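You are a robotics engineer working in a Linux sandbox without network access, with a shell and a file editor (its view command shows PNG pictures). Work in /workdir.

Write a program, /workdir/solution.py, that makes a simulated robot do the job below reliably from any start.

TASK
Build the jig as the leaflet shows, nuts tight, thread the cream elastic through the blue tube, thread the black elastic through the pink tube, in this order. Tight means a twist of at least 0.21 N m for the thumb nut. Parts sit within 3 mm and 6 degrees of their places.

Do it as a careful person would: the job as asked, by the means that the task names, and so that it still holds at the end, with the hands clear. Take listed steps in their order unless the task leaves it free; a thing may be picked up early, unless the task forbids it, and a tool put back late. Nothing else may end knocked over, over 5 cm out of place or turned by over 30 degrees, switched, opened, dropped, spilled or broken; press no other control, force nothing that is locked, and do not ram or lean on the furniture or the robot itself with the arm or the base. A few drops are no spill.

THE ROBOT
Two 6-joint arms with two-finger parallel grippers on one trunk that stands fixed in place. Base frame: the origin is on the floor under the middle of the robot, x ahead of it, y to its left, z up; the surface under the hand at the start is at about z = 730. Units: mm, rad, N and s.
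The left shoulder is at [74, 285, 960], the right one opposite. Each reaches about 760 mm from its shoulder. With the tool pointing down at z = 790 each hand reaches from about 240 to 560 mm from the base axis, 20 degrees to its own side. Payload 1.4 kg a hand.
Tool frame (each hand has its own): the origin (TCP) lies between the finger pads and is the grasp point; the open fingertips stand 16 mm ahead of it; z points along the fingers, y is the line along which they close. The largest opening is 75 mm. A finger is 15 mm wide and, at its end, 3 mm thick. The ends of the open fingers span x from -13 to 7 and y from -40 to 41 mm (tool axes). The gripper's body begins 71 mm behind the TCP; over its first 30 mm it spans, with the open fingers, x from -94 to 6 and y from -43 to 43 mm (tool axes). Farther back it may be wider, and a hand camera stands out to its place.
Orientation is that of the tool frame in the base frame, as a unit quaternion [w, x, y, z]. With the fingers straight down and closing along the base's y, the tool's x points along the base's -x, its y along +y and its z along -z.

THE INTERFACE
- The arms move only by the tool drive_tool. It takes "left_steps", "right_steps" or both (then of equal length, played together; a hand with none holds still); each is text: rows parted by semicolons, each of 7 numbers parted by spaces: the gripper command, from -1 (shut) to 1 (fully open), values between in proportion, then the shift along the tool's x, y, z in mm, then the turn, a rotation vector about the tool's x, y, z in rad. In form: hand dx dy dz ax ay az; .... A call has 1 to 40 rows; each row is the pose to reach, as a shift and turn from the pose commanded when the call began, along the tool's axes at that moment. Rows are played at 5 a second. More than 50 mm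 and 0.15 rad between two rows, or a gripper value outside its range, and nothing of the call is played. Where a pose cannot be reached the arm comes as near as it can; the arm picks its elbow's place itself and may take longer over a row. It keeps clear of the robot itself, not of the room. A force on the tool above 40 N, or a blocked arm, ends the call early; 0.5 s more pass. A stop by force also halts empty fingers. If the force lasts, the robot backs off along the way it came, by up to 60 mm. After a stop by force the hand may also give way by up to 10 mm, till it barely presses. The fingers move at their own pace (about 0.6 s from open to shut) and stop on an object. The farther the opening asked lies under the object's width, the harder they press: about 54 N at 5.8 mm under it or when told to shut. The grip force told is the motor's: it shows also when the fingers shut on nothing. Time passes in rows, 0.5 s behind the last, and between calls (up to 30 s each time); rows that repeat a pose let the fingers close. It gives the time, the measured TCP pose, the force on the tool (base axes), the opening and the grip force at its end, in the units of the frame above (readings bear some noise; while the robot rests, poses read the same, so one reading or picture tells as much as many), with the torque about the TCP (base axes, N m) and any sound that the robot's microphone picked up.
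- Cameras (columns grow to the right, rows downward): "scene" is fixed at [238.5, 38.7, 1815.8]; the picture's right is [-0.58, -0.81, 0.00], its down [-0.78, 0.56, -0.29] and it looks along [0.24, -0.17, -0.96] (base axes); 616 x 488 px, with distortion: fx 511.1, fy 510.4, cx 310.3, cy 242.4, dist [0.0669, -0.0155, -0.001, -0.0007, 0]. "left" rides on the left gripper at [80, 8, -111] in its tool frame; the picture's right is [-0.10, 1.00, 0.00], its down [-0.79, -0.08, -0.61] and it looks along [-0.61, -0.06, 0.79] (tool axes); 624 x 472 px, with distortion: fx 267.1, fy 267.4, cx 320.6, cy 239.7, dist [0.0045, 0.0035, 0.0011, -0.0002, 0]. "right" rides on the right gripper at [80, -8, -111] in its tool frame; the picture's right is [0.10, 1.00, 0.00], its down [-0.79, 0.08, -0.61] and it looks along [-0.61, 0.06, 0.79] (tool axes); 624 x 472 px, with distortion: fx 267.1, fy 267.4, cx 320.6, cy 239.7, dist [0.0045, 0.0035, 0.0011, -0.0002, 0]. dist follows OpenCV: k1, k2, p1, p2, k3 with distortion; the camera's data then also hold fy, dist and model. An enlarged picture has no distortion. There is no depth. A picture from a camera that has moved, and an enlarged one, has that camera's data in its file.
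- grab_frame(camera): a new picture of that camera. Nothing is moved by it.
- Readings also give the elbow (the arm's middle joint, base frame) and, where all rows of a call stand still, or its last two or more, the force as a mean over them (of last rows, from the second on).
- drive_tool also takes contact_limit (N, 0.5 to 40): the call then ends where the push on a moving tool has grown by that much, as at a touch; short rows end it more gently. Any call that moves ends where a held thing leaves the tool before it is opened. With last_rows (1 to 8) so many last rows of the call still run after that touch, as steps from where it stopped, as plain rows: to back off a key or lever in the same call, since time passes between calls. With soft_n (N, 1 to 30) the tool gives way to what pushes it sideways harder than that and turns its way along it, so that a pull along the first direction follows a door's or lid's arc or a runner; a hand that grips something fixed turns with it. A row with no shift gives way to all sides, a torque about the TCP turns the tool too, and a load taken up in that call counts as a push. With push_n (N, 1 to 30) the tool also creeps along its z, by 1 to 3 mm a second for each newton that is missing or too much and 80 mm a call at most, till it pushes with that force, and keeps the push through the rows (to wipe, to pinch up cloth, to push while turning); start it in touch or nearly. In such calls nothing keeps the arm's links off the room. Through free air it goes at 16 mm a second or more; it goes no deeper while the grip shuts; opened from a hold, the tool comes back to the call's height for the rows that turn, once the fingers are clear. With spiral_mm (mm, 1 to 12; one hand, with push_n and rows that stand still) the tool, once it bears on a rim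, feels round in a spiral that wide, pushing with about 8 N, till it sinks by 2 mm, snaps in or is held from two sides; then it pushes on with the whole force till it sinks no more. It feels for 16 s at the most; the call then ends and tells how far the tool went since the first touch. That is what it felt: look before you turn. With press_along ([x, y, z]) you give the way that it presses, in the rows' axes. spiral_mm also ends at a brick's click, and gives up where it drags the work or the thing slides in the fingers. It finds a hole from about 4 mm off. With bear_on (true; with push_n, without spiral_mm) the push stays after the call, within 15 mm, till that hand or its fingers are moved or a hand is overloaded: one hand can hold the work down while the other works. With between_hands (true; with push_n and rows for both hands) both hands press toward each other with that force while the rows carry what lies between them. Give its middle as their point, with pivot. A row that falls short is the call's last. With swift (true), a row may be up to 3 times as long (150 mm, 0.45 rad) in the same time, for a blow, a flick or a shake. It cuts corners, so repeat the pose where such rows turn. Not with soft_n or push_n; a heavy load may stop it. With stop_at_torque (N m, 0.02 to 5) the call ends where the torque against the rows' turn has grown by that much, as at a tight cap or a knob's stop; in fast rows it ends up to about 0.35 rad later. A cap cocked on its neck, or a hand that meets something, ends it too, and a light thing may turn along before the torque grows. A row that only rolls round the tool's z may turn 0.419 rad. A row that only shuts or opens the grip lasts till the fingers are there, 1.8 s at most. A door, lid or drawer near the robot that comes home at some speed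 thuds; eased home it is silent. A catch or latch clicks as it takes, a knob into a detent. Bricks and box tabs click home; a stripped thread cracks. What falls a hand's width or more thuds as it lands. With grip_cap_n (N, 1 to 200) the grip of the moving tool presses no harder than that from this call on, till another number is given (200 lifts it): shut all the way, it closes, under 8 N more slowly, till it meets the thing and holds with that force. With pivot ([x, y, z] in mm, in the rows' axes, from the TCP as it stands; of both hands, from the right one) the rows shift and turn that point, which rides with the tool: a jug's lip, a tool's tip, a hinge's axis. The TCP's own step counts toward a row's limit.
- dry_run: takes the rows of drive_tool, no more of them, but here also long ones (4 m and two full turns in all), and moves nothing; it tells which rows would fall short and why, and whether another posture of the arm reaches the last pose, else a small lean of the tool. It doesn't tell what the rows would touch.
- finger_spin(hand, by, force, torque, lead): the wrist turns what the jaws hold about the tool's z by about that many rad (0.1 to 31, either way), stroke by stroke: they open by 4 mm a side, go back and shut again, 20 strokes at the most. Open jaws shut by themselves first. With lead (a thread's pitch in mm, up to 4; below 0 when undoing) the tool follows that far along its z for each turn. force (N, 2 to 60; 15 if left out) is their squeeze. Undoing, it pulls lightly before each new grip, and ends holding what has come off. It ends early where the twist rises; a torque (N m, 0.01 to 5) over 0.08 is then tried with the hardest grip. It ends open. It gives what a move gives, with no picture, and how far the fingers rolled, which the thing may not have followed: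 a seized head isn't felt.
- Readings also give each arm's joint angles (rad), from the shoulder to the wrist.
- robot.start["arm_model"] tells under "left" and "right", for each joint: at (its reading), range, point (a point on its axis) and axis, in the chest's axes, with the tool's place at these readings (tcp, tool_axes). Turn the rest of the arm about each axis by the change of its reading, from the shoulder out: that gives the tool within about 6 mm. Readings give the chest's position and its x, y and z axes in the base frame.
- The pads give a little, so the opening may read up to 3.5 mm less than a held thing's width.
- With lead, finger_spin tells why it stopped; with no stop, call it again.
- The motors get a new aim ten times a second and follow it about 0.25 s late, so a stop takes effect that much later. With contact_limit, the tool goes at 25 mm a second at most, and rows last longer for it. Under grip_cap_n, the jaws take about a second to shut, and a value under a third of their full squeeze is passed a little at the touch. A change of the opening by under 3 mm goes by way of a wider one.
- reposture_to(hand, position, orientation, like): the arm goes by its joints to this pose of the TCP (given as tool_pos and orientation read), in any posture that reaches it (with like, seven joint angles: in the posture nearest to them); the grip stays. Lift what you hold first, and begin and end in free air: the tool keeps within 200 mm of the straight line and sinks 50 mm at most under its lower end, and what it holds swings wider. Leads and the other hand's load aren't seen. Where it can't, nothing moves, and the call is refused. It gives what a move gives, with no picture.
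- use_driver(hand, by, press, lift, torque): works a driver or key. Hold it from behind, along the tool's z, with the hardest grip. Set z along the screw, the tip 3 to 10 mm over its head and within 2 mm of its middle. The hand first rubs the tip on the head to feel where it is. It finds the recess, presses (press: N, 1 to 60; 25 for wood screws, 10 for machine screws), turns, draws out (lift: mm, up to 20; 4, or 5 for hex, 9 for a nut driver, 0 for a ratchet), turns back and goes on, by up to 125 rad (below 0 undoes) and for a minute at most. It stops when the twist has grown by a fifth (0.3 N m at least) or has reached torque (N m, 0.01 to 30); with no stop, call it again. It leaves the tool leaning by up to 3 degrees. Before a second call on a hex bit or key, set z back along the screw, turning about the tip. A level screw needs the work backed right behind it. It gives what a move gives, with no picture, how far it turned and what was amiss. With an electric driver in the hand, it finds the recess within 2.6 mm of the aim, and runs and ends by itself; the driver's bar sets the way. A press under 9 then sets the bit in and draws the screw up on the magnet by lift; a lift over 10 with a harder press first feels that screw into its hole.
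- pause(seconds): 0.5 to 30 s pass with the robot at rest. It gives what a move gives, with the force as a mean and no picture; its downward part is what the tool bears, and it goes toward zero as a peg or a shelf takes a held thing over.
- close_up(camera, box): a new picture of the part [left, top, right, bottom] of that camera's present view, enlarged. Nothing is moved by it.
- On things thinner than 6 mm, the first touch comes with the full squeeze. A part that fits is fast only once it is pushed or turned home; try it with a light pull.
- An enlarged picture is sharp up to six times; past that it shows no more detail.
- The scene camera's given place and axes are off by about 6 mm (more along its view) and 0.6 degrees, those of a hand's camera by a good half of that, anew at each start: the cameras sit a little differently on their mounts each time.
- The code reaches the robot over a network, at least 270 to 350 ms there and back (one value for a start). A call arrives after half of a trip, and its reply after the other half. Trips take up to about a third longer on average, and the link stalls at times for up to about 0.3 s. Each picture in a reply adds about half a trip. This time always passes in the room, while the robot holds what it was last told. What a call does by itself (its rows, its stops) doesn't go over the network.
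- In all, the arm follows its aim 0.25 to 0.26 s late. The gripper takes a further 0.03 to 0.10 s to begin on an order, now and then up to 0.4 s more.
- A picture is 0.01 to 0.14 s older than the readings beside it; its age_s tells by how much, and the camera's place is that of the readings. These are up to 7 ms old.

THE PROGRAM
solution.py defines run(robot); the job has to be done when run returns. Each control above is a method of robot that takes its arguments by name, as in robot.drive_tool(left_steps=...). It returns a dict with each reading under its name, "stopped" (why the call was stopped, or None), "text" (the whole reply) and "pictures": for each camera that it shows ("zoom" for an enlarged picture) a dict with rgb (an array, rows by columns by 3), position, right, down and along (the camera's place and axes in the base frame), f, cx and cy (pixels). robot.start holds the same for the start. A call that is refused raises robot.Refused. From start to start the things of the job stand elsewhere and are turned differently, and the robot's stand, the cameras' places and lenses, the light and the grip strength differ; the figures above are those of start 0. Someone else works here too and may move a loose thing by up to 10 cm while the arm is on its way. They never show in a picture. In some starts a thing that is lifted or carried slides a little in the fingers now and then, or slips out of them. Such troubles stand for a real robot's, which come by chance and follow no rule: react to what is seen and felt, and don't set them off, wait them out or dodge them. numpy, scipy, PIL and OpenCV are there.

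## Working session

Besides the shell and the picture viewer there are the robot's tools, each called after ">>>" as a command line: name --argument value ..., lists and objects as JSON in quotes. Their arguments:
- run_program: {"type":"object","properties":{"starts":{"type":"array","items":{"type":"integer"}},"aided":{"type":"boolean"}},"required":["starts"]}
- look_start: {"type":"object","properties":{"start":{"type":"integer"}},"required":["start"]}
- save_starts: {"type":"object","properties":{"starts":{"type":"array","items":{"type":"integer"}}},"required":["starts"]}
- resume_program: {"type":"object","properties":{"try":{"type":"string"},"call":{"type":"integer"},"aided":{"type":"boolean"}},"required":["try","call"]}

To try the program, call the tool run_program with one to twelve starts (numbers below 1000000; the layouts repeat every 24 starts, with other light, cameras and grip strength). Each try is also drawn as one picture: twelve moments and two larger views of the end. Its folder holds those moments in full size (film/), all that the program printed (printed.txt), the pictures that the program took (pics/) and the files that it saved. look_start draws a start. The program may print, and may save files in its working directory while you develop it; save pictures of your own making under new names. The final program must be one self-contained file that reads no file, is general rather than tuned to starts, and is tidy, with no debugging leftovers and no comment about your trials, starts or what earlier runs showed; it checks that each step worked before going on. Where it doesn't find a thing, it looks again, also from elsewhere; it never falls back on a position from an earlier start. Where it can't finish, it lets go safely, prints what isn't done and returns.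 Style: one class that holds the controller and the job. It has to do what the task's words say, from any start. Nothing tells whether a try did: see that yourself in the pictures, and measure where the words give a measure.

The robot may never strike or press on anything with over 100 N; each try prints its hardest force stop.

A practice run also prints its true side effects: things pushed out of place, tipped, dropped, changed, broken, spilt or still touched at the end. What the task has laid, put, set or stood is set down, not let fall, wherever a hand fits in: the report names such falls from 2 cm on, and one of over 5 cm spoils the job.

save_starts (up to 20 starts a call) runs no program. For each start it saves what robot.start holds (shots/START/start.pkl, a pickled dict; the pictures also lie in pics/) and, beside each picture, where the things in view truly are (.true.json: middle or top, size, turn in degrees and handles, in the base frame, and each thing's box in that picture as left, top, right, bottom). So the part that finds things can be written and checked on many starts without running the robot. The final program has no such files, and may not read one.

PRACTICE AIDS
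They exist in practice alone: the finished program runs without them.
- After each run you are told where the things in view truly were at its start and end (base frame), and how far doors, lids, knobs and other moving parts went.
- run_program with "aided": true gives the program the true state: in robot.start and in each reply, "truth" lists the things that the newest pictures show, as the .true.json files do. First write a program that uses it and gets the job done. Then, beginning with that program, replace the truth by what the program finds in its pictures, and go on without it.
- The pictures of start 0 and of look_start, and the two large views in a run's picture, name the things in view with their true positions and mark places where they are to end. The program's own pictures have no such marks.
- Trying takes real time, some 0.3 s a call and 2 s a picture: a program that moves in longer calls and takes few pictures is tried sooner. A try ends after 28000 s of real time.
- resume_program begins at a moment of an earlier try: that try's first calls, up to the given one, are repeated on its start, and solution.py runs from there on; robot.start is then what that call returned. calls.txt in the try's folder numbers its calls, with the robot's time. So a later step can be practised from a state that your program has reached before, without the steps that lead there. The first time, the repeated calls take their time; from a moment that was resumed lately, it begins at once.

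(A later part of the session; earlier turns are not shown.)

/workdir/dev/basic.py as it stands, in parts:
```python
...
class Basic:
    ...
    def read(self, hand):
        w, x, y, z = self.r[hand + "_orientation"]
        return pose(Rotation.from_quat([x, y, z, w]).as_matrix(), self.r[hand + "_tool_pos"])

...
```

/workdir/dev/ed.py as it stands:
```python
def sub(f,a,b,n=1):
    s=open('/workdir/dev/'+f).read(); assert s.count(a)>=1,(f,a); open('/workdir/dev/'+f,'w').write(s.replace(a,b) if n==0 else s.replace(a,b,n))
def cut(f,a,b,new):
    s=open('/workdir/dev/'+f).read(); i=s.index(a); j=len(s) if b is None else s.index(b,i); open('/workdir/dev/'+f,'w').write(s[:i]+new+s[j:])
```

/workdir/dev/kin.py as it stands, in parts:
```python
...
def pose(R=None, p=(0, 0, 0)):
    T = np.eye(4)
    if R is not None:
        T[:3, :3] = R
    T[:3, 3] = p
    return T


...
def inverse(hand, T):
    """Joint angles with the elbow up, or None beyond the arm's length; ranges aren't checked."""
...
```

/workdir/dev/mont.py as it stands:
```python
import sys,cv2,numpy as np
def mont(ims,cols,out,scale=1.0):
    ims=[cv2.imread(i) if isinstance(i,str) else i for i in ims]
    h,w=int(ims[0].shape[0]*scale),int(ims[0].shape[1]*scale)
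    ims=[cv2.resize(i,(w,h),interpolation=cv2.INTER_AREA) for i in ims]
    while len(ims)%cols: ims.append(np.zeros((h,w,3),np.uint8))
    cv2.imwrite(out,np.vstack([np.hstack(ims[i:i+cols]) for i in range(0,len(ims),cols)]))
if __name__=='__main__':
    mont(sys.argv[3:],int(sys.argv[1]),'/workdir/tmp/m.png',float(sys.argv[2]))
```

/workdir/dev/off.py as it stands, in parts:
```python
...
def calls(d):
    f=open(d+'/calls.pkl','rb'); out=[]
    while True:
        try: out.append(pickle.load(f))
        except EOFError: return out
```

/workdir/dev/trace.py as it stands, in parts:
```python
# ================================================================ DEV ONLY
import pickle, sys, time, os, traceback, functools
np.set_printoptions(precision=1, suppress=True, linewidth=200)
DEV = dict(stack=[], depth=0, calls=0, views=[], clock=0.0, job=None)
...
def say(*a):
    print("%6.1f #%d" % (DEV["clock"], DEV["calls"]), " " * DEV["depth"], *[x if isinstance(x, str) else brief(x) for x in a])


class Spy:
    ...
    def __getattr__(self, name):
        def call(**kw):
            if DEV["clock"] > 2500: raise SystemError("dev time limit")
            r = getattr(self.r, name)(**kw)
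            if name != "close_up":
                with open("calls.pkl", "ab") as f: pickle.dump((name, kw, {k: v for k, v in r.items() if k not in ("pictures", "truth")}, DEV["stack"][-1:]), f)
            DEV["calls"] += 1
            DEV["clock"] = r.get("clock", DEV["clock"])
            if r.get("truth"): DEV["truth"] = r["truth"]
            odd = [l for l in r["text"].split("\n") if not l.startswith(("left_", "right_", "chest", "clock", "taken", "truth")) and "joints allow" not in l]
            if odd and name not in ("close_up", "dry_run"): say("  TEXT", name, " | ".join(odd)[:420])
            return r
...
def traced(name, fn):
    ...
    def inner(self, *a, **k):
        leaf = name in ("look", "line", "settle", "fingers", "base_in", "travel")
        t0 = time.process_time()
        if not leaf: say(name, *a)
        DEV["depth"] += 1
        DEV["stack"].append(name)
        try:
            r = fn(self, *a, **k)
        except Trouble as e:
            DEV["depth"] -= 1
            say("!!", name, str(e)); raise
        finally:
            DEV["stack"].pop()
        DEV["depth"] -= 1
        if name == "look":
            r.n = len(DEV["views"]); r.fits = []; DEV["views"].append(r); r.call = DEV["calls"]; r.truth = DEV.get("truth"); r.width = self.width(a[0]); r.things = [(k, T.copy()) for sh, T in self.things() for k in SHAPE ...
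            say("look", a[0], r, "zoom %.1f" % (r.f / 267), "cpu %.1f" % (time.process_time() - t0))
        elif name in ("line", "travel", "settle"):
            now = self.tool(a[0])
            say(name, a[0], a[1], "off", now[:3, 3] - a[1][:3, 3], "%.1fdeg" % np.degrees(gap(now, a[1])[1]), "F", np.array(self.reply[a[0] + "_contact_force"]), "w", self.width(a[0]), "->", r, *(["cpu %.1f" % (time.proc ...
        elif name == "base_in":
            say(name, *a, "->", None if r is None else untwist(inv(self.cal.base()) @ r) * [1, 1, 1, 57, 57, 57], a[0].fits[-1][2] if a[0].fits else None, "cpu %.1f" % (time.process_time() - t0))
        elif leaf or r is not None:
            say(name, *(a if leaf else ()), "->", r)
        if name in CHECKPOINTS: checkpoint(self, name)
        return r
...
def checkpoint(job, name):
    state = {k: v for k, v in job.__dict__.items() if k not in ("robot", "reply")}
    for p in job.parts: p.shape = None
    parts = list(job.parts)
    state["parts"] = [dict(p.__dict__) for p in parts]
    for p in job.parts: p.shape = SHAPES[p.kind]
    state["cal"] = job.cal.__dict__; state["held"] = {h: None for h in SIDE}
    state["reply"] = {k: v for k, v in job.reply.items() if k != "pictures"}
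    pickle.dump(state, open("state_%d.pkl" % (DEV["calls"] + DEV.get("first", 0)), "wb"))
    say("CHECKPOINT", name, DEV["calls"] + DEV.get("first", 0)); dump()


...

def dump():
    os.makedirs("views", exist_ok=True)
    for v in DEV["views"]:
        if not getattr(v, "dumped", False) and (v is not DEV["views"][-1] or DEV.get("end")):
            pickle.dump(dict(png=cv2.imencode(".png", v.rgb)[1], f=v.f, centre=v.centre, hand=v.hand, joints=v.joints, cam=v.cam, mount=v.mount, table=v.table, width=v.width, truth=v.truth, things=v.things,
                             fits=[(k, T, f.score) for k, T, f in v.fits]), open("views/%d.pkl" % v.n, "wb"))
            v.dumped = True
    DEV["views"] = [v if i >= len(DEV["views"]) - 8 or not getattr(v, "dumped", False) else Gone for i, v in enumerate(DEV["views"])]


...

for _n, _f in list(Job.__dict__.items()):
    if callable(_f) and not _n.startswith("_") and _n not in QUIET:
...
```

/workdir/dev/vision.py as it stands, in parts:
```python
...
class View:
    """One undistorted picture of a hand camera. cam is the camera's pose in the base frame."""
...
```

```bash
cd /workdir/dev; cat vision.py; cat off.py show.py
```

```text
# ---------------------------------------------------------------- pictures and model fitting

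def ramp(x, lo, hi):
    return np.clip((x - lo) / (hi - lo), 0, 1)


def twist(d):
    return pose(rot(d[3:]), d[:3])


def untwist(T):
    return np.r_[T[:3, 3], rotvec(T[:3, :3])]


def camera_pose(picture):
    u, _, vt = np.linalg.svd(np.array([picture["right"], picture["down"], picture["along"]]).T)
    return pose(u @ vt, picture["position"])


class View:
    """One undistorted picture of a hand camera. cam is the camera's pose in the base frame."""

    def __init__(self, picture, hand, joints, opening, mount, cam, table=None):
        self.rgb, self.f = picture["rgb"], picture["f"]
        self.centre = np.array([picture["cx"], picture["cy"]])
        self.size = np.array(self.rgb.shape[1::-1])
        self.hand, self.joints, self.cam, self.mount = hand, joints, cam, mount
        self.soft = float(np.clip(self.f / 900, 0.6, 1.3))
        self.log = np.log(cv2.GaussianBlur(self.rgb.astype(np.float32), (0, 0), self.soft) + 10)
        self.own = np.zeros(self.rgb.shape[:2], np.uint8)
        for hull in gripper_hulls(opening):
            uv = np.clip(self.pixels(apply(inv(mount), hull)), -2e4, 2e4)
            cv2.fillConvexPoly(self.own, cv2.convexHull(uv.astype(np.int32)), 1)
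        self.own = cv2.dilate(self.own, np.ones((2 * int(self.f / 150) + 3,) * 2, np.uint8))
        self.table = self.table_tint() if table is None else table
        self.maps = {}

    @property
    def tool(self):
        return self.cam @ inv(self.mount)

    def pixels(self, in_camera):
        return self.centre + self.f * in_camera[..., :2] / np.maximum(in_camera[..., 2:], 1.0)

    def project(self, points):
        return self.pixels(apply(inv(self.cam), points))

    def rays(self, uv):
        d = (np.asarray(uv, float) - self.centre) / self.f
        return np.concatenate([d, np.ones_like(d[..., :1])], -1) @ self.cam[:3, :3].T

    def on_level(self, uv, z):
        d = self.rays(uv)
        return self.cam[:3, 3] + d * ((z - self.cam[2, 3]) / np.minimum(d[..., 2:], -1e-3))

    def open_at(self, uv, border=3):
        inside = ((uv >= border) & (uv < self.size - 1 - border)).all(-1)
        return inside & (self.at(self.own, uv) == 0)

    def at(self, image, uv):
        ij = np.clip(np.rint(uv), 0, self.size - 1).astype(int)
        return image[ij[..., 1], ij[..., 0]]

    def table_tint(self):
        """The table top's colour, as log ratios of red and blue to green."""
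        uv = np.argwhere(self.own == 0)[::17, ::-1]
        spot = self.on_level(uv, TABLE)
        middle = (np.abs(spot[:, :2] - [460, -200]) < [190, 420]).all(1)
        tint = self.at(self.log[..., [0, 2]] - self.log[..., 1:2], uv[middle] if middle.sum() > 200 else uv)
        usual = np.median(tint, 0)
        for width in (0.15, 0.06):
            usual = np.median(tint[np.abs(tint - usual).max(1) < width], 0)
        return usual

    def contrast(self):
        """Each pixel's red and blue tint and its darkness, as log ratios to the bare table around it."""
        if "contrast" not in self.maps:
            green = self.log[..., 1]
            raw = np.dstack([self.log[..., 0] - green, self.log[..., 2] - green, -green])
            small = raw[2::4, 2::4]
            bare = (self.own[2::4, 2::4] == 0) & (np.linalg.norm(small[..., :2] - self.table, axis=2) < 0.09)
            usual = np.r_[self.table, np.percentile(small[bare, 2] if bare.sum() > 30 else small[..., 2], 40)]
            depth = np.clip(self.cam[2, 3] - TABLE, 150, 400)
            weight = bare & (small[..., 2] < usual[2] + 0.45)
            for _ in range(2):
                sums = cv2.GaussianBlur(np.dstack([small * weight[..., None], weight]).astype(np.float32), (0, 0),
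                                        min(7 * self.f / depth, 25))
                ground = ((sums[..., :3] + 0.03 * usual) / (sums[..., 3:] + 0.03)).astype(np.float32)
                weight = bare & (np.abs(small - ground) < [0.04, 0.04, 0.2]).all(2)
            self.maps["contrast"] = (raw - cv2.resize(ground, tuple(self.size))).transpose(2, 0, 1)
        return self.maps["contrast"]

    def colour(self, name):
        """How much (0 to 1) each pixel looks like that colour or thing."""
        if name not in self.maps:
            a, b, dark = self.contrast()
            self.maps[name] = {
                "table": lambda: ramp(np.hypot(a, b), 0.11, 0.05) * ramp(dark, 0.8, 0.55),
                "blue": lambda: ramp(b - a, 0.3, 0.75) * ramp(-a, 0.05, 0.25),
                "pink": lambda: ramp(a, 0.2, 0.5) * ramp(b, 0.1, 0.3),
                "red": lambda: ramp(a, 0.45, 0.9) * ramp(a - b, 0.4, 0.7) * ramp(b, -0.15, 0.05),
                "yellow": lambda: ramp(-b, 0.25, 0.65) * ramp(-b - a, -0.12, 0.12),
                "wood": lambda: ramp(a, 0.18, 0.3) * ramp(-b, -0.05, 0.05) * ramp(a + b, -0.12, 0.05),
                "bar": lambda: ramp(b, 0.02, 0.07) * ramp(np.abs(a - 0.05), 0.18, 0.12) * ramp(dark, 0.8, 0.6),
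                "pipe": lambda: ramp(dark + b, 0.35, 0.7) * ramp(np.hypot(a - 0.05, b - 0.12), 0.33, 0.25),
            }[name]().astype(np.float32)
        return self.maps[name]

    def silhouette(self, shape, T, grow=0.0):
        """Mask of the shape's convex outline, widened by grow (mm)."""
        corners = apply(inv(self.cam) @ T, shape.corners)
        mask = np.zeros_like(self.own)
        if corners[:, 2].min() > 10:
            ring = cv2.convexHull(np.clip(self.pixels(corners) * 8, -1e5, 1e5).astype(np.int32))
            cv2.fillConvexPoly(mask, ring, 1, shift=3)
            width = int(round(2 * abs(grow) * self.f / corners[:, 2].mean()))
            if width:
                cv2.polylines(mask, [ring], True, int(grow > 0), min(width, 250), shift=3)
        return mask > 0

    def field(self):
        """Edge directions as a complex field at twice their angle, of length 1 on clear edges."""
        if "field" not in self.maps:
            gx, gy = (cv2.Sobel(self.log, cv2.CV_32F, i, 1 - i) / 8 for i in (1, 0))
            total = (gx * gx + gy * gy).sum(2) + (0.025 / self.soft) ** 2
            pair = np.dstack([(gx * gx - gy * gy).sum(2) / total, 2 * (gx * gy).sum(2) / total])
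            pair[self.own > 0] = 0
            self.maps["field"] = cv2.GaussianBlur(pair, (0, 0), 1.2 * self.soft).view(np.complex64)[..., 0]
        return self.maps["field"]

    def edges_near(self, image, uv, normal, reach, least):
        """Offset along each normal of the likeliest edge within reach, and whether there is one."""
        gap = max(0.5, reach / 16)
        s = np.arange(-int(reach / gap) - 3, int(reach / gap) + 4) * gap
        side = normal[:, ::-1] * [-1, 1]
        profile = 0
        for k in (-1.5, 0, 1.5):
            grid = (uv[:, None] + s[:, None] * normal[:, None] + k * self.soft * side[:, None]).astype(np.float32)
            profile = profile + cv2.remap(image, grid[..., 0], grid[..., 1], cv2.INTER_LINEAR,
                                          borderMode=cv2.BORDER_REPLICATE) / 3
        drop = (profile[:, :-2] - profile[:, 2:]) * self.soft / min(2 * gap, 2.5 * self.soft)
        g, s = (np.linalg.norm(drop, axis=2) if drop.ndim == 3 else drop), s[1:-1]
        peak = (g[:, 1:-1] >= g[:, 2:]) & (g[:, 1:-1] > g[:, :-2]) & (g[:, 1:-1] > least)
        merit = peak * np.minimum(g[:, 1:-1], 6 * least) * np.exp(-(s[1:-1] / reach) ** 2)
        row, i = np.arange(len(uv)), merit.argmax(1) + 1
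        before, top, after = g[row, i - 1], g[row, i], g[row, i + 1]
        fine = np.clip(0.5 * (before - after) / np.minimum(before - 2 * top + after, -1e-9), -0.5, 0.5)
        return s[i] + gap * fine, merit.max(1) > 0


class Fit:
    """A shape's pose from its edges. score: share of the visible edge samples that were matched."""

    def __init__(self, T, score=0.0, count=0, cover=0.0, information=None):
        self.T, self.score, self.count, self.cover, self.information = T, score, count, cover, information


def visible_edges(view, shape, T, others=()):
    """Edge samples (shape's frame), their pixels and outward normals, which are outline, share seen."""
    local = inv(view.cam) @ T
    eye = inv(local)[:3, 3]
    lines = shape.lines[~shape.hides(shape.lines[:, :3], eye, 0.3)]
    outline = shape.outline(eye)
    if len(shape.hulls) > 1:
        outline = outline[(np.abs(outline[:, 5]) > 0.5) | (outline[:, 2] > STUD_TOP - 2)]
        outline = outline[~shape.hides(outline[:, :3], eye, 0.5)]
    edges = np.vstack([lines, outline])
    near = apply(local, edges[:, :3])
    uv = view.pixels(near)
    along = view.pixels(apply(local, edges[:, :3] + edges[:, 3:] * 0.1)) - uv
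    length = np.linalg.norm(along, axis=1)
    normal = along[:, ::-1] * [1, -1] / np.maximum(length, 1e-9)[:, None]
    is_outline = np.arange(len(edges)) >= len(lines)
    usable = length * near[:, 2] > 0.02 * view.f
    if len(shape.hulls) == 1 and len(lines):
        inside = (uv[is_outline] * normal[is_outline]).sum(1) - uv[~is_outline] @ normal[is_outline].T
        usable[~is_outline] &= inside.min(1) * near[~is_outline, 2] > 0.6 * view.f
    seen = usable & view.open_at(uv) & (near[:, 2] > 20)
    for other, place in others:
        back = inv(place)
        seen &= ~other.hides(apply(back @ T, edges[:, :3]), apply(back, view.cam[:3, 3]), -0.7)
    return edges[seen, :3], uv[seen], normal[seen], is_outline[seen], seen.sum() / max(usable.sum(), 1)


def refine(views, shape, T, sigma, reach, others=()):
    """Fit the pose, within sigma (mm and rad, the shape's axes) of T; reach (mm) bounds the edge search."""
    start, prior, swell = T, 1 / np.square([*sigma, 0.3]), 0.0
    fit = Fit(T)
    for stage in range(7):
        span = reach * 0.62 ** stage
        matched, count, cover = [], 0, 0.0
        for view in views:
            P, uv, normal, is_outline, seen = visible_edges(view, shape, T, others)
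            if len(P) < 6:
                continue
            scale = view.f / np.median(apply(inv(view.cam) @ T, P)[:, 2])
            loose = np.where(is_outline & (shape.colour in ("blue", "pink")), max(1.2 * scale, 1.0), 0.0)
            pixels = max(span * scale, 2.5 * view.soft)
            offset, found = view.edges_near(view.log, uv, normal, pixels, 0.016)
            if shape.colour and is_outline.any():
                offset[is_outline], found[is_outline] = view.edges_near(
                    view.colour(shape.colour), uv[is_outline], normal[is_outline], pixels + 2 * loose.max(), 0.05)
            noise = np.maximum(max(0.7 * view.soft, 0.2 * scale), loose)
            matched.append((view, P[found], (uv + offset[:, None] * normal)[found], normal[found], noise[found],
                            np.maximum(noise[found], pixels / 4), scale * is_outline[found]))
            count, cover = count + len(P), max(cover, seen)
        if not matched:
            return Fit(T)
        for _ in range(3):
            H, g, hits = np.diag(prior), prior * [*untwist(inv(start) @ T), swell], 0
            for view, P, target, normal, noise, width, outward in matched:
                local = inv(view.cam) @ T
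                X = apply(local, P)
                r = ((view.pixels(X) - target) * normal).sum(1) + swell * outward
                pull = np.column_stack([normal, -(normal * X[:, :2]).sum(1) / X[:, 2]]) * view.f / X[:, 2:]
                pull = pull @ local[:3, :3]
                J = np.column_stack([pull, np.cross(P, pull), outward])
                w = 1 / (1 + (r / width) ** 2) ** 2 / (4 * noise ** 2)
                H, g, hits = H + (J.T * w) @ J, g + J.T @ (w * r), hits + (np.abs(r) < 1.5 * noise).sum()
            step = -np.linalg.solve(H, g)
            T, swell = T @ twist(step[:6]), swell + step[6]
        fit = Fit(T, hits / count, count, cover, (H - np.diag(prior) - np.outer(H[6], H[6]) / H[6, 6])[:6, :6])
    return fit


def best_shift(view, shape, T, reach, others=(), level=False):
    """Slide the shape over the picture by up to reach (mm) to where edges agree best: merit, pose."""
    P, uv, normal, _, _ = visible_edges(view, shape, T, others)
    if len(P) < 6:
        return 0.0, T
    middle = apply(T, P.mean(0))
    depth = apply(inv(view.cam), middle)[2]
    n = int(min(reach * view.f / depth, 120)) + 1
    field = np.pad(view.field(), n)
    total = np.zeros((2 * n + 1,) * 2, np.complex64)
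    weights = ((normal[:, 0] - 1j * normal[:, 1]) ** 2).astype(np.complex64)
    for (u, v), w in zip(np.rint(uv).astype(int), weights):
        total += w * field[v:v + 2 * n + 1, u:u + 2 * n + 1]
    v, u = np.unravel_index(total.real.argmax(), total.shape)
    goal = view.project(middle) + [u - n, v - n]
    moved = view.on_level(goal, middle[2]) if level else view.cam[:3, 3] + depth * view.rays(goal)
    return total.real.max() / len(P), pose(T[:3, :3], T[:3, 3] + moved - middle)


def find_base(view, shape, guess, doubt, others=(), calibrated=False):
    """The pose of the base, with what it carries, in this view; doubt (0 to 3) tells how rough the guess is.

    A calibrated camera knows the table's height and tilt, so then only the place on it is sought.
    """
    loose = [10, 10, 2, 0.008, 0.008, 0.06] if calibrated else [15] * 3 + [0.06] * 3

    def by_own_edges(T, reach):
        riders = [(rider, T @ inv(back)) for rider, back in shape.riders]
        return refine([view], SHAPES["base"], T, [3, 3, 3] + [0.008] * 3, reach, [*others, *riders])

    def close_in(T):
        for reach in (8, 4, 2):
            fit = refine([view], shape, moved(T, (TABLE - T[2, 3]) * UP) if calibrated and reach > 4 else T,
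                         loose, reach, others)
            T = fit.T
        return fit

    if doubt < 0.1:
        fit = by_own_edges(guess, 4)
        if fit.score > 0.7 and fit.count > 28:
            return fit
    best = close_in(guess) if calibrated else Fit(guess)
    if best.score < 0.68:
        toward, n = guess[:3, 3] - view.cam[:3, 3], int(doubt ** 2 + 0.7)
        tries = [best_shift(view, shape, pose(guess[:3, :3] @ rz(turn), guess[:3, 3] + far * toward),
                            12 + 35 * doubt, others, calibrated)
                 for turn in 0.06 * np.arange(-n, n + 1)
                 for far in ((0,) if calibrated else (0, -0.04, 0.04, -0.08, 0.08) if n else (0, -0.03, 0.03))]
        for _, T in sorted(tries, key=lambda t: -t[0])[:5]:
            best = max(best, close_in(T), key=lambda f: f.score - 0.05 * calibrated * (f is not best))
            if best.score > 0.7:
                break
    if shape.riders and best.score > 0.35:
        fit = by_own_edges(best.T, 2.5)
        if fit.score > best.score and fit.count > 28:
            return fit
    return best if best.count >= 40 else Fit(guess)
"""exec this: offline Job from a state file: job=offline('026_start0/state_198.pkl')"""
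import sys,os,pickle,glob,time
sys.path.insert(0,'/workdir/dev')
from mont import mont
for _f in ('kin','shapes','vision','detect','calib','consts','arm','plan'): exec(compile(open(f'/workdir/dev/{_f}.py').read(),_f+'.py','exec'))
exec(compile(''.join(open(f'/workdir/dev/{_f}.py').read() for _f in ('job','calib_job','pick','build','thread','main') if os.path.exists(f'/workdir/dev/{_f}.py')),'job.py','exec'))
_s=open('/workdir/dev/load.py').read(); exec(_s[_s.index('np.set_printoptions'):])
def say(*a): pass
DEV={}
_s=open('/workdir/dev/trace.py').read(); exec(_s[_s.index('def restore'):_s.index('def dump')])
def offline(p): return restore(None,'/workdir/runs/'+p)
def put(job,hand,T,width=None):
    R=forward(hand,job.cal.readings(hand,T)); x,y,z,w=Rotation.from_matrix(R[:3,:3]).as_quat()
    job.reply[hand+'_orientation']=[w,x,y,z]; job.reply[hand+'_tool_pos']=R[:3,3]
    if width is not None: job.reply[hand+'_width']=width
def calls(d):
    f=open(d+'/calls.pkl','rb'); out=[]
    while True:
        try: out.append(pickle.load(f))
        except EOFError: return out
"""show.py run n1 n2 ... [-s scale] [-c cols] [-r raw]: overlay the last fit of each kind on the saved views -> tmp/m.png"""
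import sys
exec(open('/workdir/dev/load.py').read())
if __name__=='__main__':
    a=sys.argv[1:]; opt={'-s':0.8,'-c':3,'-r':0}
    for k in opt:
        if k in a: i=a.index(k); opt[k]=float(a[i+1]); del a[i:i+2]
    ims=[]; d=None
    for x in a:
        if not x.lstrip('-').isdigit(): d=rundir(x); continue
        n=int(x)
        if n<0: n+=len(glob.glob(d+'/views/*.pkl'))
        v=loadview(d,n); last={}
        for k,T,s in v.fits: last[k]=(T,s)
        im=v.rgb[...,::-1].copy() if opt['-r'] else overlay(v,[(SHAPES[k],v.cam@T) for k,(T,s) in last.items()])
        cv2.putText(im,'%s v%d '%(d.split('/')[-1],n)+' '.join('%s %.2f'%(k,s) for k,(T,s) in last.items()),(4,462),0,0.55,(255,255,255),2); ims.append(im)
    mont(ims,min(int(opt['-c']),len(ims)),'/workdir/tmp/m.png',opt['-s'])
```

```bash
cd /workdir/dev; python3 - <<'E'
from ed import *
sub('trace.py','''r.n = len(DEV["views"]); r.fits = []; DEV["views"].append(r);''','''r.n = DEV["count"] = DEV.get("count", -1) + 1; r.fits = []; DEV["views"].append(weakref.ref(r)); gc.collect();''')
sub('trace.py','import pickle, sys,','import weakref, gc, resource, pickle, sys,')
sub('trace.py','''and "joints allow" not in l]''','''and "joints allow" not in l and "stops so far" not in l]''')
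cut('trace.py','def dump():','for _n, _f in','''def dump_view(v):
    if hasattr(v, "things"):
        os.makedirs("views", exist_ok=True)
        pickle.dump(dict(png=cv2.imencode(".png", v.rgb)[1], f=v.f, centre=v.centre, hand=v.hand, joints=v.joints, cam=getattr(v, "cam0", v.cam), mount=v.mount, table=v.table, width=v.width, truth=v.truth, things=v.things,
                         fits=[(k, T, f.score) for k, T, f in v.fits]), open("views/%d.pkl" % v.n, "wb"))


View.__del__ = dump_view


def dump():
    for v in DEV["views"]:
        if v() is not None and DEV.get("end"): dump_view(v())


''')
sub('trace.py','''say("CHECKPOINT", name, DEV["calls"] + DEV.get("first", 0)); dump()''','''say("CHECKPOINT", name, DEV["calls"] + DEV.get("first", 0), "MB", resource.getrusage(0).ru_maxrss // 1024)''')
E
grep -n "def dump_view" -A3 trace.py | head; cd ..; grep -n "" runs/030_start0/log.txt | sed -n '/CHECKPOINT fit_bar 214/,$p' | cut -c1-190 | cut -d: -f2- | head -110
```

```text
116:def dump_view(v):
117-    if hasattr(v, "things"):
118-        os.makedirs("views", exist_ok=True)
119-        pickle.dump(dict(png=cv2.imencode(".png", v.rgb)[1], f=v.f, centre=v.centre, hand=v.hand, joints=v.joints, cam=getattr(v, "cam0", v.cam), mount=v.mount, table=v.table, width=v.width, truth=v.truth, things=v.things,
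 451.4 #214   CHECKPOINT fit_bar 214
 451.4 #214   screw_nut 34.50
 451.4 #214    take nut
 451.4 #214     pick right nut@397,-328 True
 456.6 #215      travel right [397.1 -328.2 803.5|z 0.00 0.00 -1.00] off [-2.6 -0.7 -1.7] 0.7deg F [ 3.5 -0.2 -1.4] w 54.00 -> None cpu 0.2
 456.6 #215      sight right nut@397,-328 False
 456.6 #216       look right v54 zoom 3.7 cpu 0.0
 456.6 #216      sight -> True
 456.6 #216      close_on right nut@397,-330 [397.2 -330.1 748.8|z 0.00 -0.00 -1.00]
 461.3 #218       settle right [397.2 -330.1 748.8|z 0.00 -0.00 -1.00] off [-1.   0.6 -0.9] 0.2deg F [-0.8  0.   1.7] w 54.00 -> 1.51
 462.8 #219       fingers right 0 -> 28.90
 464.5 #220       line right [397.2 -330.1 778.8|z 0.00 -0.00 -1.00] off [-1.4  0.2 -0.2] 0.2deg F [-0.4  0.2 -1.9] w 28.90 -> True
 464.5 #220      close_on -> True
 464.5 #220     pick -> True
 464.5 #220    take -> nut@397,-330
 464.5 #220    set_on_stud right [34.5 0.0 96.7|z 0.00 0.00 1.00] 8
 464.5 #220     hover right [34.5 0.0 126.0|z 0.00 0.00 1.00] 0
 468.9 #221      travel right [449.5 -88.4 871.7|z -0.00 -0.00 -1.00] off [0.6 3.4 0.1] 0.4deg F [-4.3 -1.9 -0.8] w 28.90 -> None cpu 0.7
 468.9 #221      gauge right [34.5 0.0 126.0|z 0.00 0.00 1.00]
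 468.9 #222       look right v55 zoom 1.6 cpu 0.0
 468.9 #222       see_held v55
 468.9 #222       base_in v55 0.05 -> [-1.3  0.   1.9  0.   0.3 -0.1] fit(0.70 n74 c0.18 [453.2 -124.1 732.0|z -0.00 0.01 1.00]) cpu 0.2
 468.9 #222      gauge -> [453.1 -124.0 731.9|z -0.00 0.01 1.00]
 471.4 #223      line right [450.8 -89.0 867.4|z -0.00 -0.01 -1.00] off [5.1 0.  4.3] 0.8deg F [ 2.2  0.1 -0.3] w 28.90 -> True
 471.4 #223      settle right [450.8 -89.0 867.4|z -0.00 -0.01 -1.00] off [5.1 0.  4.3] 0.8deg F [ 2.2  0.1 -0.3] w 28.90 -> 5.41
 471.4 #223     hover -> [453.1 -124.0 731.9|z -0.00 0.01 1.00]
 471.4 #223     aim_at_stud right [453.1 -124.0 731.9|z -0.00 0.01 1.00] [34.5 0.0 112.0|z 0.00 0.00 1.00] 0.00
 473.3 #224      gauge right [34.5 0.0 112.0|z 0.00 0.00 1.00]
 473.3 #225       look right v56 zoom 1.6 cpu 0.0
 473.3 #225       see_held v56
 473.3 #225       base_in v56 0.05 -> [-0.2 -1.2  1.2  0.   0.   0. ] fit(0.78 n51 c0.13 [454.4 -122.8 731.3|z -0.00 0.00 1.00]) cpu 0.1
 473.3 #225      gauge -> [454.3 -122.8 731.2|z 0.00 0.00 1.00]
 473.3 #225      landed -1.69 -1.61 2.53
 475.9 #226      gauge right [34.5 0.0 112.0|z 0.00 0.00 1.00]
 475.9 #227       look right v57 zoom 1.6 cpu 0.0
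 475.9 #227       see_held v57
 475.9 #227       base_in v57 0.05 -> [-0.2 -0.5  1.2  0.   0.  -0.1] fit(0.87 n47 c0.12 [453.7 -122.9 731.3|z 0.00 0.00 1.00]) cpu 0.1
 475.9 #227      gauge -> [453.7 -122.9 731.2|z 0.00 0.00 1.00]
 475.9 #227      landed -0.81 -1.32 2.91
 478.6 #228      gauge right [34.5 0.0 112.0|z 0.00 0.00 1.00]
 478.6 #229       look right v58 zoom 1.6 cpu 0.0
 478.6 #229       see_held v58
 478.6 #229       base_in v58 0.05 -> [-0.3 -0.4  0.8  0.   0.1  0. ] fit(0.73 n45 c0.11 [453.6 -122.9 730.8|z -0.00 0.00 1.00]) cpu 0.1
 478.6 #229      gauge -> [453.6 -122.9 730.8|z -0.00 0.00 1.00]
 478.6 #229      landed 1.88 -1.12 4.13
 481.2 #230      gauge right [34.5 0.0 112.0|z 0.00 0.00 1.00]
 481.2 #231       look right v59 zoom 1.6 cpu 0.0
 481.2 #231       see_held v59
 481.2 #231       base_in v59 0.05 -> [ 0.  -0.2  1.8  0.1  0.1 -0.3] fit(0.85 n53 c0.13 [453.5 -122.6 731.9|z 0.00 0.00 1.00]) cpu 0.2
 481.2 #231      gauge -> [453.4 -122.7 731.8|z 0.00 0.00 1.00]
 481.2 #231      landed -0.53 1.71 6.01
 483.9 #232     aim_at_stud -> [453.4 -122.7 731.8|z 0.00 0.00 1.00]
 485.7 #233     gauge right [34.5 0.0 112.0|z 0.00 0.00 1.00] False
 485.7 #234      look right v60 zoom 1.6 cpu 0.0
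 485.7 #234      see_held v60
 485.7 #234      base_in v60 0.05 -> [-0.2 -0.3  0.9  0.  -0.  -0. ] fit(0.77 n48 c0.12 [453.5 -122.8 730.9|z 0.00 -0.00 1.00]) cpu 0.1
 485.7 #234     gauge -> [453.5 -122.8 730.9|z 0.00 -0.00 1.00]
 485.7 #234     result [ 1.3  0.7 -6.2] [ 5.1  0.2 -6.2]
 485.7 #234     lower right [453.5 -122.8 730.9|z 0.00 -0.00 1.00] [34.5 0.0 96.7|z 0.00 0.00 1.00] [ 6.3  3.6  0.8 -2. ]
 488.8 #235      lowered [ 0.1 -0.1  1.8] [3.1 2.2 6.5]
 488.8 #235     lower -> 1.82
 490.2 #236    fingers right 54 -> 53.50
 490.2 #236    run_down right nut@451,-88 [34.5 0.0 89.7|z 0.00 0.00 1.00]
 495.4 #238     look right v61 zoom 1.9 cpu 0.0
 495.4 #238     base_in v61 0.05 -> [-4.1 -2.2 -2.3 -0.3  0.3  0.3] fit(0.74 n68 c0.19 [456.2 -127.2 727.5|z -0.00 0.00 1.00]) cpu 1.1
 500.0 #240     settle right [453.0 -91.9 832.0|z 0.00 0.00 -1.00] off [-4.3 -0.3 -0.7] 1.0deg F [2.1 1.2 0.1] w 53.60 -> 4.45
 502.2 #241     fingers right 0 -> 28.50
 502.2 #241     stroke right [451.9 -89.2 831.0|z 0.01 0.00 -1.00] 3.52
 511.1 #242     stroke -> False
 512.5 #243     fingers right 54 -> 54.20
 519.8 #245     look right v62 zoom 1.8 cpu 0.0
 519.8 #245     base_in v62 0.05 -> [ 4.3 -0.7  3.3 -0.3 -0.7  0.5] fit(0.91 n92 c0.24 [454.0 -118.2 733.3|z -0.00 -0.01 1.00]) cpu 1.2
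 524.6 #247     settle right [450.7 -85.4 838.2|z 0.00 0.00 -1.00] off [-14.5  37.3  11.2] 7.7deg F [ 0.1  1.2 -1.3] w 54.40 -> 42.52
 530.2 #248     travel right [451.0 -88.4 869.5|z 0.00 0.00 -1.00] off [ 2.4 -0.8  4.6] 1.2deg F [-4.3 -1.9 -0.2] w 54.40 -> None cpu 0.7
 531.9 #249     line right [451.0 -88.4 834.5|z 0.00 0.00 -1.00] off [-0.2  0.9  1.1] 0.8deg F [-1.8 -0.7 -0.1] w 54.40 -> True
 536.5 #251     look right v63 zoom 1.8 cpu 0.0
 536.5 #251     base_in v63 0.05 -> [ 0.4  0.4 -2.   0.6 -0.3  0.1] fit(0.61 n64 c0.18 [453.2 -122.4 727.8|z 0.01 -0.01 1.00]) cpu 0.9
 541.1 #253     settle right [451.9 -88.7 832.7|z 0.00 0.00 -1.00] off [-12.3  17.8  -0.7] 4.5deg F [-5.6 11.1  1.4] w 54.40 -> 22.46
 545.9 #254     travel right [451.2 -88.5 869.5|z 0.00 0.00 -1.00] off [ 3.2 -5.1  2. ] 0.4deg F [-4.  -2.2 -0.2] w 54.40 -> None cpu 0.3
 547.6 #255     line right [451.2 -88.5 834.5|z 0.00 0.00 -1.00] off [ 0.2 -2.7 -1.3] 0.4deg F [0.1 0.  0.7] w 54.40 -> True
 552.0 #257     look right v64 zoom 1.9 cpu 0.0
 552.0 #257     base_in v64 0.05 -> [-1.4  1.8 -4.   0.   0.4  0.1] fit(0.51 n57 c0.16 [459.4 -127.9 726.0|z 0.00 0.01 1.00]) cpu 1.0
 556.7 #259     settle right [456.5 -93.1 830.3|z 0.00 0.00 -1.00] off [-5.6  2.1 -1.8] 2.3deg F [-4.9  9.   3.6] w 54.40 -> 6.53
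 558.6 #261     look right v65 zoom 1.9 cpu 0.0
 558.6 #261     base_in v65 0.05 -> None fit(0.34 n218 c0.80 [467.9 -135.8 729.8|z -0.01 0.01 1.00]) cpu 0.8
 563.1 #263     settle right [458.2 -92.3 834.5|z 0.00 0.00 -1.00] off [ 1.2 -0.4  0.3] 0.9deg F [-3.  -1.8 -0.3] w 54.40 -> 1.34
 564.6 #264     fingers right 0 -> 0.00
 566.1 #265     fingers right 54 -> 54.40
 566.1 #265    !! run_down the thumb nut isn't between the fingers
 566.1 #265   !! screw_nut the thumb nut isn't between the fingers
the thumb nut isn't between the fingers
 566.1 #265   free_hands
 567.8 #266    line right [461.0 -85.4 886.8|z 0.02 -0.00 -1.00] off [ 0.5 -1.2  2.6] 0.6deg F [-1.1  0.4 -1.4] w 54.40 -> True
 567.8 #266   screw_nut 34.50
 567.8 #266    inspect nut@458,-92 [34.5 0.0 89.7|z 0.00 0.00 1.00]
 567.8 #266     viewpoint right [ 459.5 -106.   819.7] 220 4.89 0.75
 570.8 #267      travel right [458.7 -146.2 922.4|z -0.05 0.64 -0.77] off [ 3.3 -6.2 -3.5] 1.2deg F [4.2 0.1 0.9] w 54.40 -> None cpu 0.1
 570.8 #268     look right v66 zoom 1.9 cpu 0.0
 570.8 #268     base_in v66 0.05 -> None fit(0.29 n191 c0.55 [466.2 -126.8 724.5|z 0.00 0.01 1.00]) cpu 0.6
 570.8 #268     look_at_base
 570.8 #268      viewpoint right [ 461.3 -126.6  765. ] 290 None
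 574.1 #269       travel right [460.5 -180.6 930.7|z -0.02 0.42 -0.91] off [-1.1  0.  -2.2] 0.4deg F [-0.1 -0.1 -1.5] w 54.40 -> None cpu 0.1
 574.1 #270      look right v67 zoom 2.1 cpu 0.0
 574.1 #270      base_in v67 1.00 -> None fit(0.23 n359 c0.99 [463.5 -83.4 730.4|z -0.00 0.00 1.00]) cpu 1.5
 574.1 #270      viewpoint right [ 461.3 -126.6  765. ] 380 None
 578.2 #271       travel right [432.2 -230.3 1002.9|z 0.11 0.41 -0.91] off [2.1 1.3 2.8] 1.0deg F [ 2.5 -0.2  1.2] w 54.40 -> None cpu 0.0
 578.2 #272      look right v68 zoom 1.7 cpu 0.0
 578.2 #272      base_in v68 3.00 -> None fit(0.50 n221 c0.46 [469.6 -147.5 727.5|z -0.01 0.02 1.00]) cpu 2.8
 578.2 #272      scan right
 586.2 #273       travel right [303.1 -417.4 990.0|z -0.03 0.01 -1.00] off [-1.9 -0.6 -0. ] 0.2deg F [ 2.3 -0.2  0.4] w 0.10 -> None cpu 0.1
```

```bash
cd /workdir; cat dev/calls.py; cat dev/kin.py
```

```text
"""calls.py run first last: the recorded calls (close_ups left out)"""
import sys
exec(open('/workdir/dev/load.py').read())
def calls(d):
    f=open(d+'/calls.pkl','rb'); out=[]
    while True:
        try: out.append(pickle.load(f))
        except EOFError: return out
if __name__=='__main__':
    for i,(n,kw,r,st) in list(enumerate(calls(rundir(sys.argv[1]))))[int(sys.argv[2]):int(sys.argv[3])]:
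        h='left' if 'left_steps' in kw else 'right'
        rows=kw.get(h+'_steps','').split(';')
        print(i,st,r['clock'],len(rows),'rows ->',r[h+'_tool_pos'],r[h+'_contact_force'],r[h+'_width'],r[h+'_grasp_force'],r['stopped'])
        if len(sys.argv)>4: print('   ',[[round(float(x)) for x in row.split()[1:4]] for row in rows])
import copy

import numpy as np
import cv2
from scipy.optimize import least_squares
from scipy.spatial import cKDTree
from scipy.spatial.transform import Rotation

TABLE = 730.0
UP = np.array([0.0, 0.0, 1.0])
SIDE = {"right": 1.0, "left": -1.0}
JOINT_LO = np.array([-2.583, -1.535, 0.035, -1.535, 0.035, -2.059])
JOINT_HI = np.array([3.019, 2.059, 3.054, 1.535, 3.106, 2.059])
TOOL_AT_ZERO = np.array([[0.0, 0.0, 1.0], [0.0, 1.0, 0.0], [-1.0, 0.0, 0.0]])
UPPER, FORE, FORE_BEND = 264.0, np.hypot(245.0, 60.0), np.arctan2(60.0, 245.0)
WRIST_TO_TCP = np.array([44.0, 0.0, 166.3])


def unit(v):
    v = np.asarray(v, float)
    return v / np.linalg.norm(v)


def rot(v):
    return cv2.Rodrigues(np.asarray(v, float))[0]


def rotvec(R):
    return Rotation.from_matrix(R).as_rotvec()


def rx(a):
    c, s = np.cos(a), np.sin(a)
    return np.array([[1, 0, 0], [0, c, -s], [0, s, c]])


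def ry(a):
    c, s = np.cos(a), np.sin(a)
    return np.array([[c, 0, s], [0, 1, 0], [-s, 0, c]])


def rz(a):
    c, s = np.cos(a), np.sin(a)
    return np.array([[c, -s, 0], [s, c, 0], [0, 0, 1]])


def pose(R=None, p=(0, 0, 0)):
    T = np.eye(4)
    if R is not None:
        T[:3, :3] = R
    T[:3, 3] = p
    return T


def moved(T, shift):
    return pose(T[:3, :3], T[:3, 3] + shift)


def inv(T):
    return pose(T[:3, :3].T, -T[:3, :3].T @ T[:3, 3])


def apply(T, pts):
    return np.asarray(pts, float) @ T[:3, :3].T + T[:3, 3]


def wrap(a, period=2 * np.pi):
    return (a + period / 2) % period - period / 2


def azimuth(v):
    return np.arctan2(v[1], v[0])


def heading(a):
    return np.array([np.cos(a), np.sin(a), 0.0])


def hand_frame(camera_side, tilt=0.0):
    """Fingers down, the camera toward the azimuth camera_side; tilt swings the tips that way."""
    return rz(camera_side) @ ry(-tilt) @ np.diag([1.0, -1.0, -1.0])


def shoulder(hand):
    return np.array([60.0, -300.0 * SIDE[hand], 960.0])


def forward(hand, q):
    s = SIDE[hand]
    fore, pitch = q[1] + q[2] - np.pi / 2 - FORE_BEND, q[1] + q[2] + q[3] - np.pi / 2
    out = 20 + UPPER * np.sin(q[1]) + FORE * np.cos(fore) + 74 * np.cos(pitch)
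    high = UPPER * np.cos(q[1]) - FORE * np.sin(fore) - 74 * np.sin(pitch)
    yaw = rz(s * q[0])
    R = yaw @ ry(pitch) @ rz(-s * (q[4] - np.pi / 2)) @ rx(s * q[5]) @ TOOL_AT_ZERO
    return pose(R, shoulder(hand) + yaw @ [out, 0, high] + R @ WRIST_TO_TCP)


def inverse(hand, T):
    """Joint angles with the elbow up, or None beyond the arm's length; ranges aren't checked."""
    s = SIDE[hand]
    w = T[:3, 3] - T[:3, :3] @ WRIST_TO_TCP - shoulder(hand)
    yaw = np.arctan2(w[1], w[0])
    M = rz(-yaw) @ T[:3, :3] @ TOOL_AT_ZERO.T
    pitch, swing = np.arctan2(-M[2, 0], M[0, 0]), np.arcsin(np.clip(M[1, 0], -1, 1))
    roll = np.arctan2(-M[1, 2], M[1, 1])
    out, high = np.hypot(w[0], w[1]) - 20 - 74 * np.cos(pitch), w[2] + 74 * np.sin(pitch)
    d = np.hypot(out, high)
    if not 60 < d < UPPER + FORE:
        return None
    q2 = np.arctan2(out, high) - np.arccos((UPPER ** 2 + d * d - FORE ** 2) / (2 * UPPER * d))
    q3 = np.arccos((d * d - UPPER ** 2 - FORE ** 2) / (2 * UPPER * FORE)) + FORE_BEND
    return np.array([s * yaw, q2, q3, pitch + np.pi / 2 - q2 - q3, np.pi / 2 - s * swing, s * roll])


def slack(hand, T):
    """How far (rad) the nearest joint stays from its end; below zero the pose is out of reach."""
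    q = inverse(hand, T)
    if q is None:
        return -1.0
    return min((q - JOINT_LO).min(), (JOINT_HI - q).min(), q[2] - FORE_BEND - 0.2)


def body_distance(hand, T, points):
    """How far the hand at T, given by its outer points, stays from the arms' platform, its shoulder and upper arm."""
    q, S = inverse(hand, T), shoulder(hand)
    if q is None:
        return np.inf
    x, y, z = points.T
    platform = np.max([x - 174, np.abs(y) - 435, z - 856, 790 - z], 0)
    column = np.maximum(np.hypot(x - S[0], y - S[1]) - 55, z - 980)
    local, upper = (points - S) @ rz(SIDE[hand] * q[0]) - [20, 0, 0], np.array([np.sin(q[1]), 0, np.cos(q[1])])
    arm = np.linalg.norm(local - np.clip(local @ upper, 0, UPPER)[:, None] * upper, axis=1) - 42
    return min(platform.min(), column.min(), arm.min(), np.linalg.norm(apply(T, -WRIST_TO_TCP) - S) - 138)
```

```bash
cd /workdir; cat > tmp/a.py <<'E'
exec(open('/workdir/dev/off.py').read())
np.set_printoptions(precision=3, suppress=True, linewidth=200)
C=calls('/workdir/runs/030_start0')
for n,kw,r,st in C:
    if 495<r['clock']<542:
        rows=kw.get('right_steps','').split(';')
        w,x,y,z=r['right_orientation']; T=pose(Rotation.from_quat([x,y,z,w]).as_matrix(),r['right_tool_pos'])
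        print(r['clock'],st,len(rows),'last',np.array(rows[-1].split(),float),'q',np.array(r['right_joint angles']),inverse('right',T),r['right_contact_force'],r['stopped'], [l for l in r['text'].split('\n') if 'joints allow' in l][:1])
E
python3 tmp/a.py | cut -c1-330
```

```text
495.4 ['run_down'] 21 last [  0.44    1.137  -0.792 -18.002   0.018  -0.046  -2.203] q [ 0.618  0.742  0.     1.379  0.92   1.513 -1.564] [ 0.618  0.743  1.376  0.923  1.513 -1.563] [2.3, 5.2, 0.9] None ["right joints allow a turn about the tool's z of: [3.665, -0.349]"]
498.6 ['settle'] 3 last [ 0.44  25.515 19.469 -1.206 -0.072  0.063  0.02 ] q [ 0.56   0.74   0.     1.388  1.005  1.635 -1.58 ] [ 0.56   0.74   1.388  1.005  1.635 -1.58 ] [2.0, 2.0, 0.3] None ["right joints allow a turn about the tool's z of: [3.84, -0.349]"]
500.0 ['settle'] 3 last [  0.44  -27.887 -16.14    1.696   0.063  -0.084  -0.03 ] q [ 0.593  0.738  0.     1.401  0.963  1.583 -1.578] [ 0.593  0.739  1.402  0.962  1.584 -1.578] [2.1, 1.2, 0.1] None ["right joints allow a turn about the tool's z of: [3.84, -0.349]"]
502.2 ['fingers'] 2 last [-1.  0.  0.  0.  0.  0.  0.] q [ 0.592  0.738  0.     1.401  0.944  1.576 -1.581] [ 0.592  0.738  1.404  0.943  1.576 -1.582] [2.8, 1.4, -0.1] None ["right joints allow a turn about the tool's z of: [3.84, -0.349]"]
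511.1 ['stroke'] 32 last [-1.    11.688 -6.755  0.212 -0.041  0.012 -2.737] q [0.394 0.737 0.    1.414 0.923 1.56  1.723] [0.395 0.736 1.415 0.922 1.56  1.723] [1.4, 3.4, -0.4] None ["right joints allow a turn about the tool's z of: [0.175, -3.84]"]
512.5 ['fingers'] 2 last [0.44 0.   0.   0.   0.   0.   0.  ] q [0.384 0.735 0.    1.415 0.932 1.571 1.733] [0.383 0.737 1.411 0.935 1.57  1.731] [0.2, 0.2, -0.6] None ["right joints allow a turn about the tool's z of: [0.175, -3.84]"]
519.8 ['run_down'] 31 last [ 0.44  -0.148 -8.377 -3.955 -0.004 -0.008  2.756] q [ 0.572  0.749  0.     1.395  0.986  1.632 -1.546] [ 0.572  0.75   1.393  0.987  1.632 -1.545] [4.4, -1.3, -0.4] None ["right joints allow a turn about the tool's z of: [3.665, -0.349]"]
523.1 ['settle'] 3 last [  0.44  -27.45  -11.515  -8.245   0.051  -0.072  -0.053] q [ 0.576  0.737  0.     1.412  0.967  1.63  -1.559] [ 0.575  0.735  1.414  0.966  1.629 -1.559] [5.3, -4.5, -2.0] None ["right joints allow a turn about the tool's z of: [3.84, -0.349]"]
524.6 ['settle'] 3 last [  0.44  -21.734 -13.79  -11.694   0.03   -0.056  -0.028] q [ 0.653  0.7    0.     1.379  0.958  1.484 -1.587] [ 0.652  0.701  1.378  0.958  1.484 -1.587] [0.1, 1.2, -1.3] None ["right joints allow a turn about the tool's z of: [3.84, -0.349]"]
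530.2 ['travel'] 20 last [ 0.44  39.241 17.96  -9.783  0.038  0.174  1.843] q [0.494 0.939 0.    0.866 1.269 1.574 0.08 ] [0.493 0.941 0.861 1.272 1.574 0.079] [-4.3, -1.9, -0.2] None ["right joints allow a turn about the tool's z of: [1.92, -2.094]"]
531.9 ['line'] 4 last [ 0.44   5.345  5.951 43.568  0.002  0.012 -0.005] q [0.499 0.962 0.    0.976 1.145 1.576 0.087] [0.5   0.961 0.978 1.144 1.578 0.088] [-1.8, -0.7, -0.1] None ["right joints allow a turn about the tool's z of: [1.92, -2.094]"]
536.5 ['run_down'] 18 last [  0.44   -0.988  -5.006 -17.262   0.007  -0.045  -1.767] q [ 0.618  0.737  0.     1.384  0.963  1.487 -1.548] [ 0.619  0.738  1.383  0.963  1.488 -1.548] [-1.9, 4.7, 0.1] None ["right joints allow a turn about the tool's z of: [3.665, -0.349]"]
539.5 ['settle'] 3 last [ 0.44  29.504  2.35  -3.14  -0.004  0.102  0.007] q [ 0.614  0.735  0.     1.391  0.96   1.492 -1.566] [ 0.615  0.736  1.389  0.96   1.492 -1.564] [-3.7, 9.3, 2.7] None ["right joints allow a turn about the tool's z of: [3.84, -0.349]"]
541.1 ['settle'] 3 last [ 0.44  22.997  2.45  -1.658 -0.004  0.084  0.016] q [ 0.613  0.733  0.     1.396  0.955  1.497 -1.567] [ 0.613  0.733  1.395  0.956  1.498 -1.567] [-5.6, 11.1, 1.4] None ["right joints allow a turn about the tool's z of: [3.84, -0.349]"]
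```

```bash
cd /workdir; ls runs/030_start0/pics | tail -60 | tr '\n' ' '; cat dev/mont.py
```

```text
266_zoom.json 266_zoom.png 268_zoom.json 268_zoom.png 271_zoom.json 271_zoom.png 275_zoom.json 275_zoom.png 283_zoom.json 283_zoom.png 290_zoom.json 290_zoom.png 296_zoom.json 296_zoom.png 301_zoom.json 301_zoom.png 308_zoom.json 308_zoom.png 310_zoom.json 310_zoom.png 312_zoom.json 312_zoom.png 314_zoom.json 314_zoom.png 317_zoom.json 317_zoom.png 319_zoom.json 319_zoom.png 321_zoom.json 321_zoom.png 323_zoom.json 323_zoom.png 326_zoom.json 326_zoom.png 328_zoom.json 328_zoom.png 330_zoom.json 330_zoom.png 332_zoom.json 332_zoom.png 334_zoom.json 334_zoom.png 336_zoom.json 336_zoom.png 339_zoom.json 339_zoom.png 341_zoom.json 341_zoom.png 343_zoom.json 343_zoom.png 347_zoom.json 347_zoom.png 351_zoom.json 351_zoom.png 358_zoom.json 358_zoom.png 364_zoom.json 364_zoom.png 371_zoom.json 371_zoom.png import sys,cv2,numpy as np
def mont(ims,cols,out,scale=1.0):
    ims=[cv2.imread(i) if isinstance(i,str) else i for i in ims]
    h,w=int(ims[0].shape[0]*scale),int(ims[0].shape[1]*scale)
    ims=[cv2.resize(i,(w,h),interpolation=cv2.INTER_AREA) for i in ims]
    while len(ims)%cols: ims.append(np.zeros((h,w,3),np.uint8))
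    cv2.imwrite(out,np.vstack([np.hstack(ims[i:i+cols]) for i in range(0,len(ims),cols)]))
if __name__=='__main__':
    mont(sys.argv[3:],int(sys.argv[1]),'/workdir/tmp/m.png',float(sys.argv[2]))
```

```bash
cd /workdir; ls runs/030_start0/pics/*.png | xargs -n1 basename | tr '\n' ' ' | sed 's/_zoom.png//g'; cat > dev/pics.py <<'E'
"""pics.py run v1 v2 ...: the n-th zoom pictures of a try (raw) -> tmp/m.png"""
import sys,glob
sys.path.insert(0,'/workdir/dev')
from mont import mont
f=sorted(glob.glob('/workdir/runs/%s/pics/*_zoom.png'%sys.argv[1]),key=lambda s:int(s.split('/')[-1].split('_')[0]))
mont([f[int(n)] for n in sys.argv[2:]],min(3,len(sys.argv)-2),'/workdir/tmp/m.png',0.8)
E
python3 dev/pics.py 030_start0 61 62 63 64 65 67
```

```text
000_left.png 000_right.png 000_scene.png 004 006 009 011 014 017 019 022 024 027 030 033 044 047 049 061 069 072 074 082 091 093 104 106 119 126 129 131 138 143 146 160 162 171 178 180 183 189 194 197 203 207 209 211 214 220 222 232 235 237 239 241 244 250 252 258 262 264 266 268 271 275 283 290 296 301 308 310 312 314 317 319 321 323 326 328 330 332 334 336 339 341 343 347 351 358 364 371 
```

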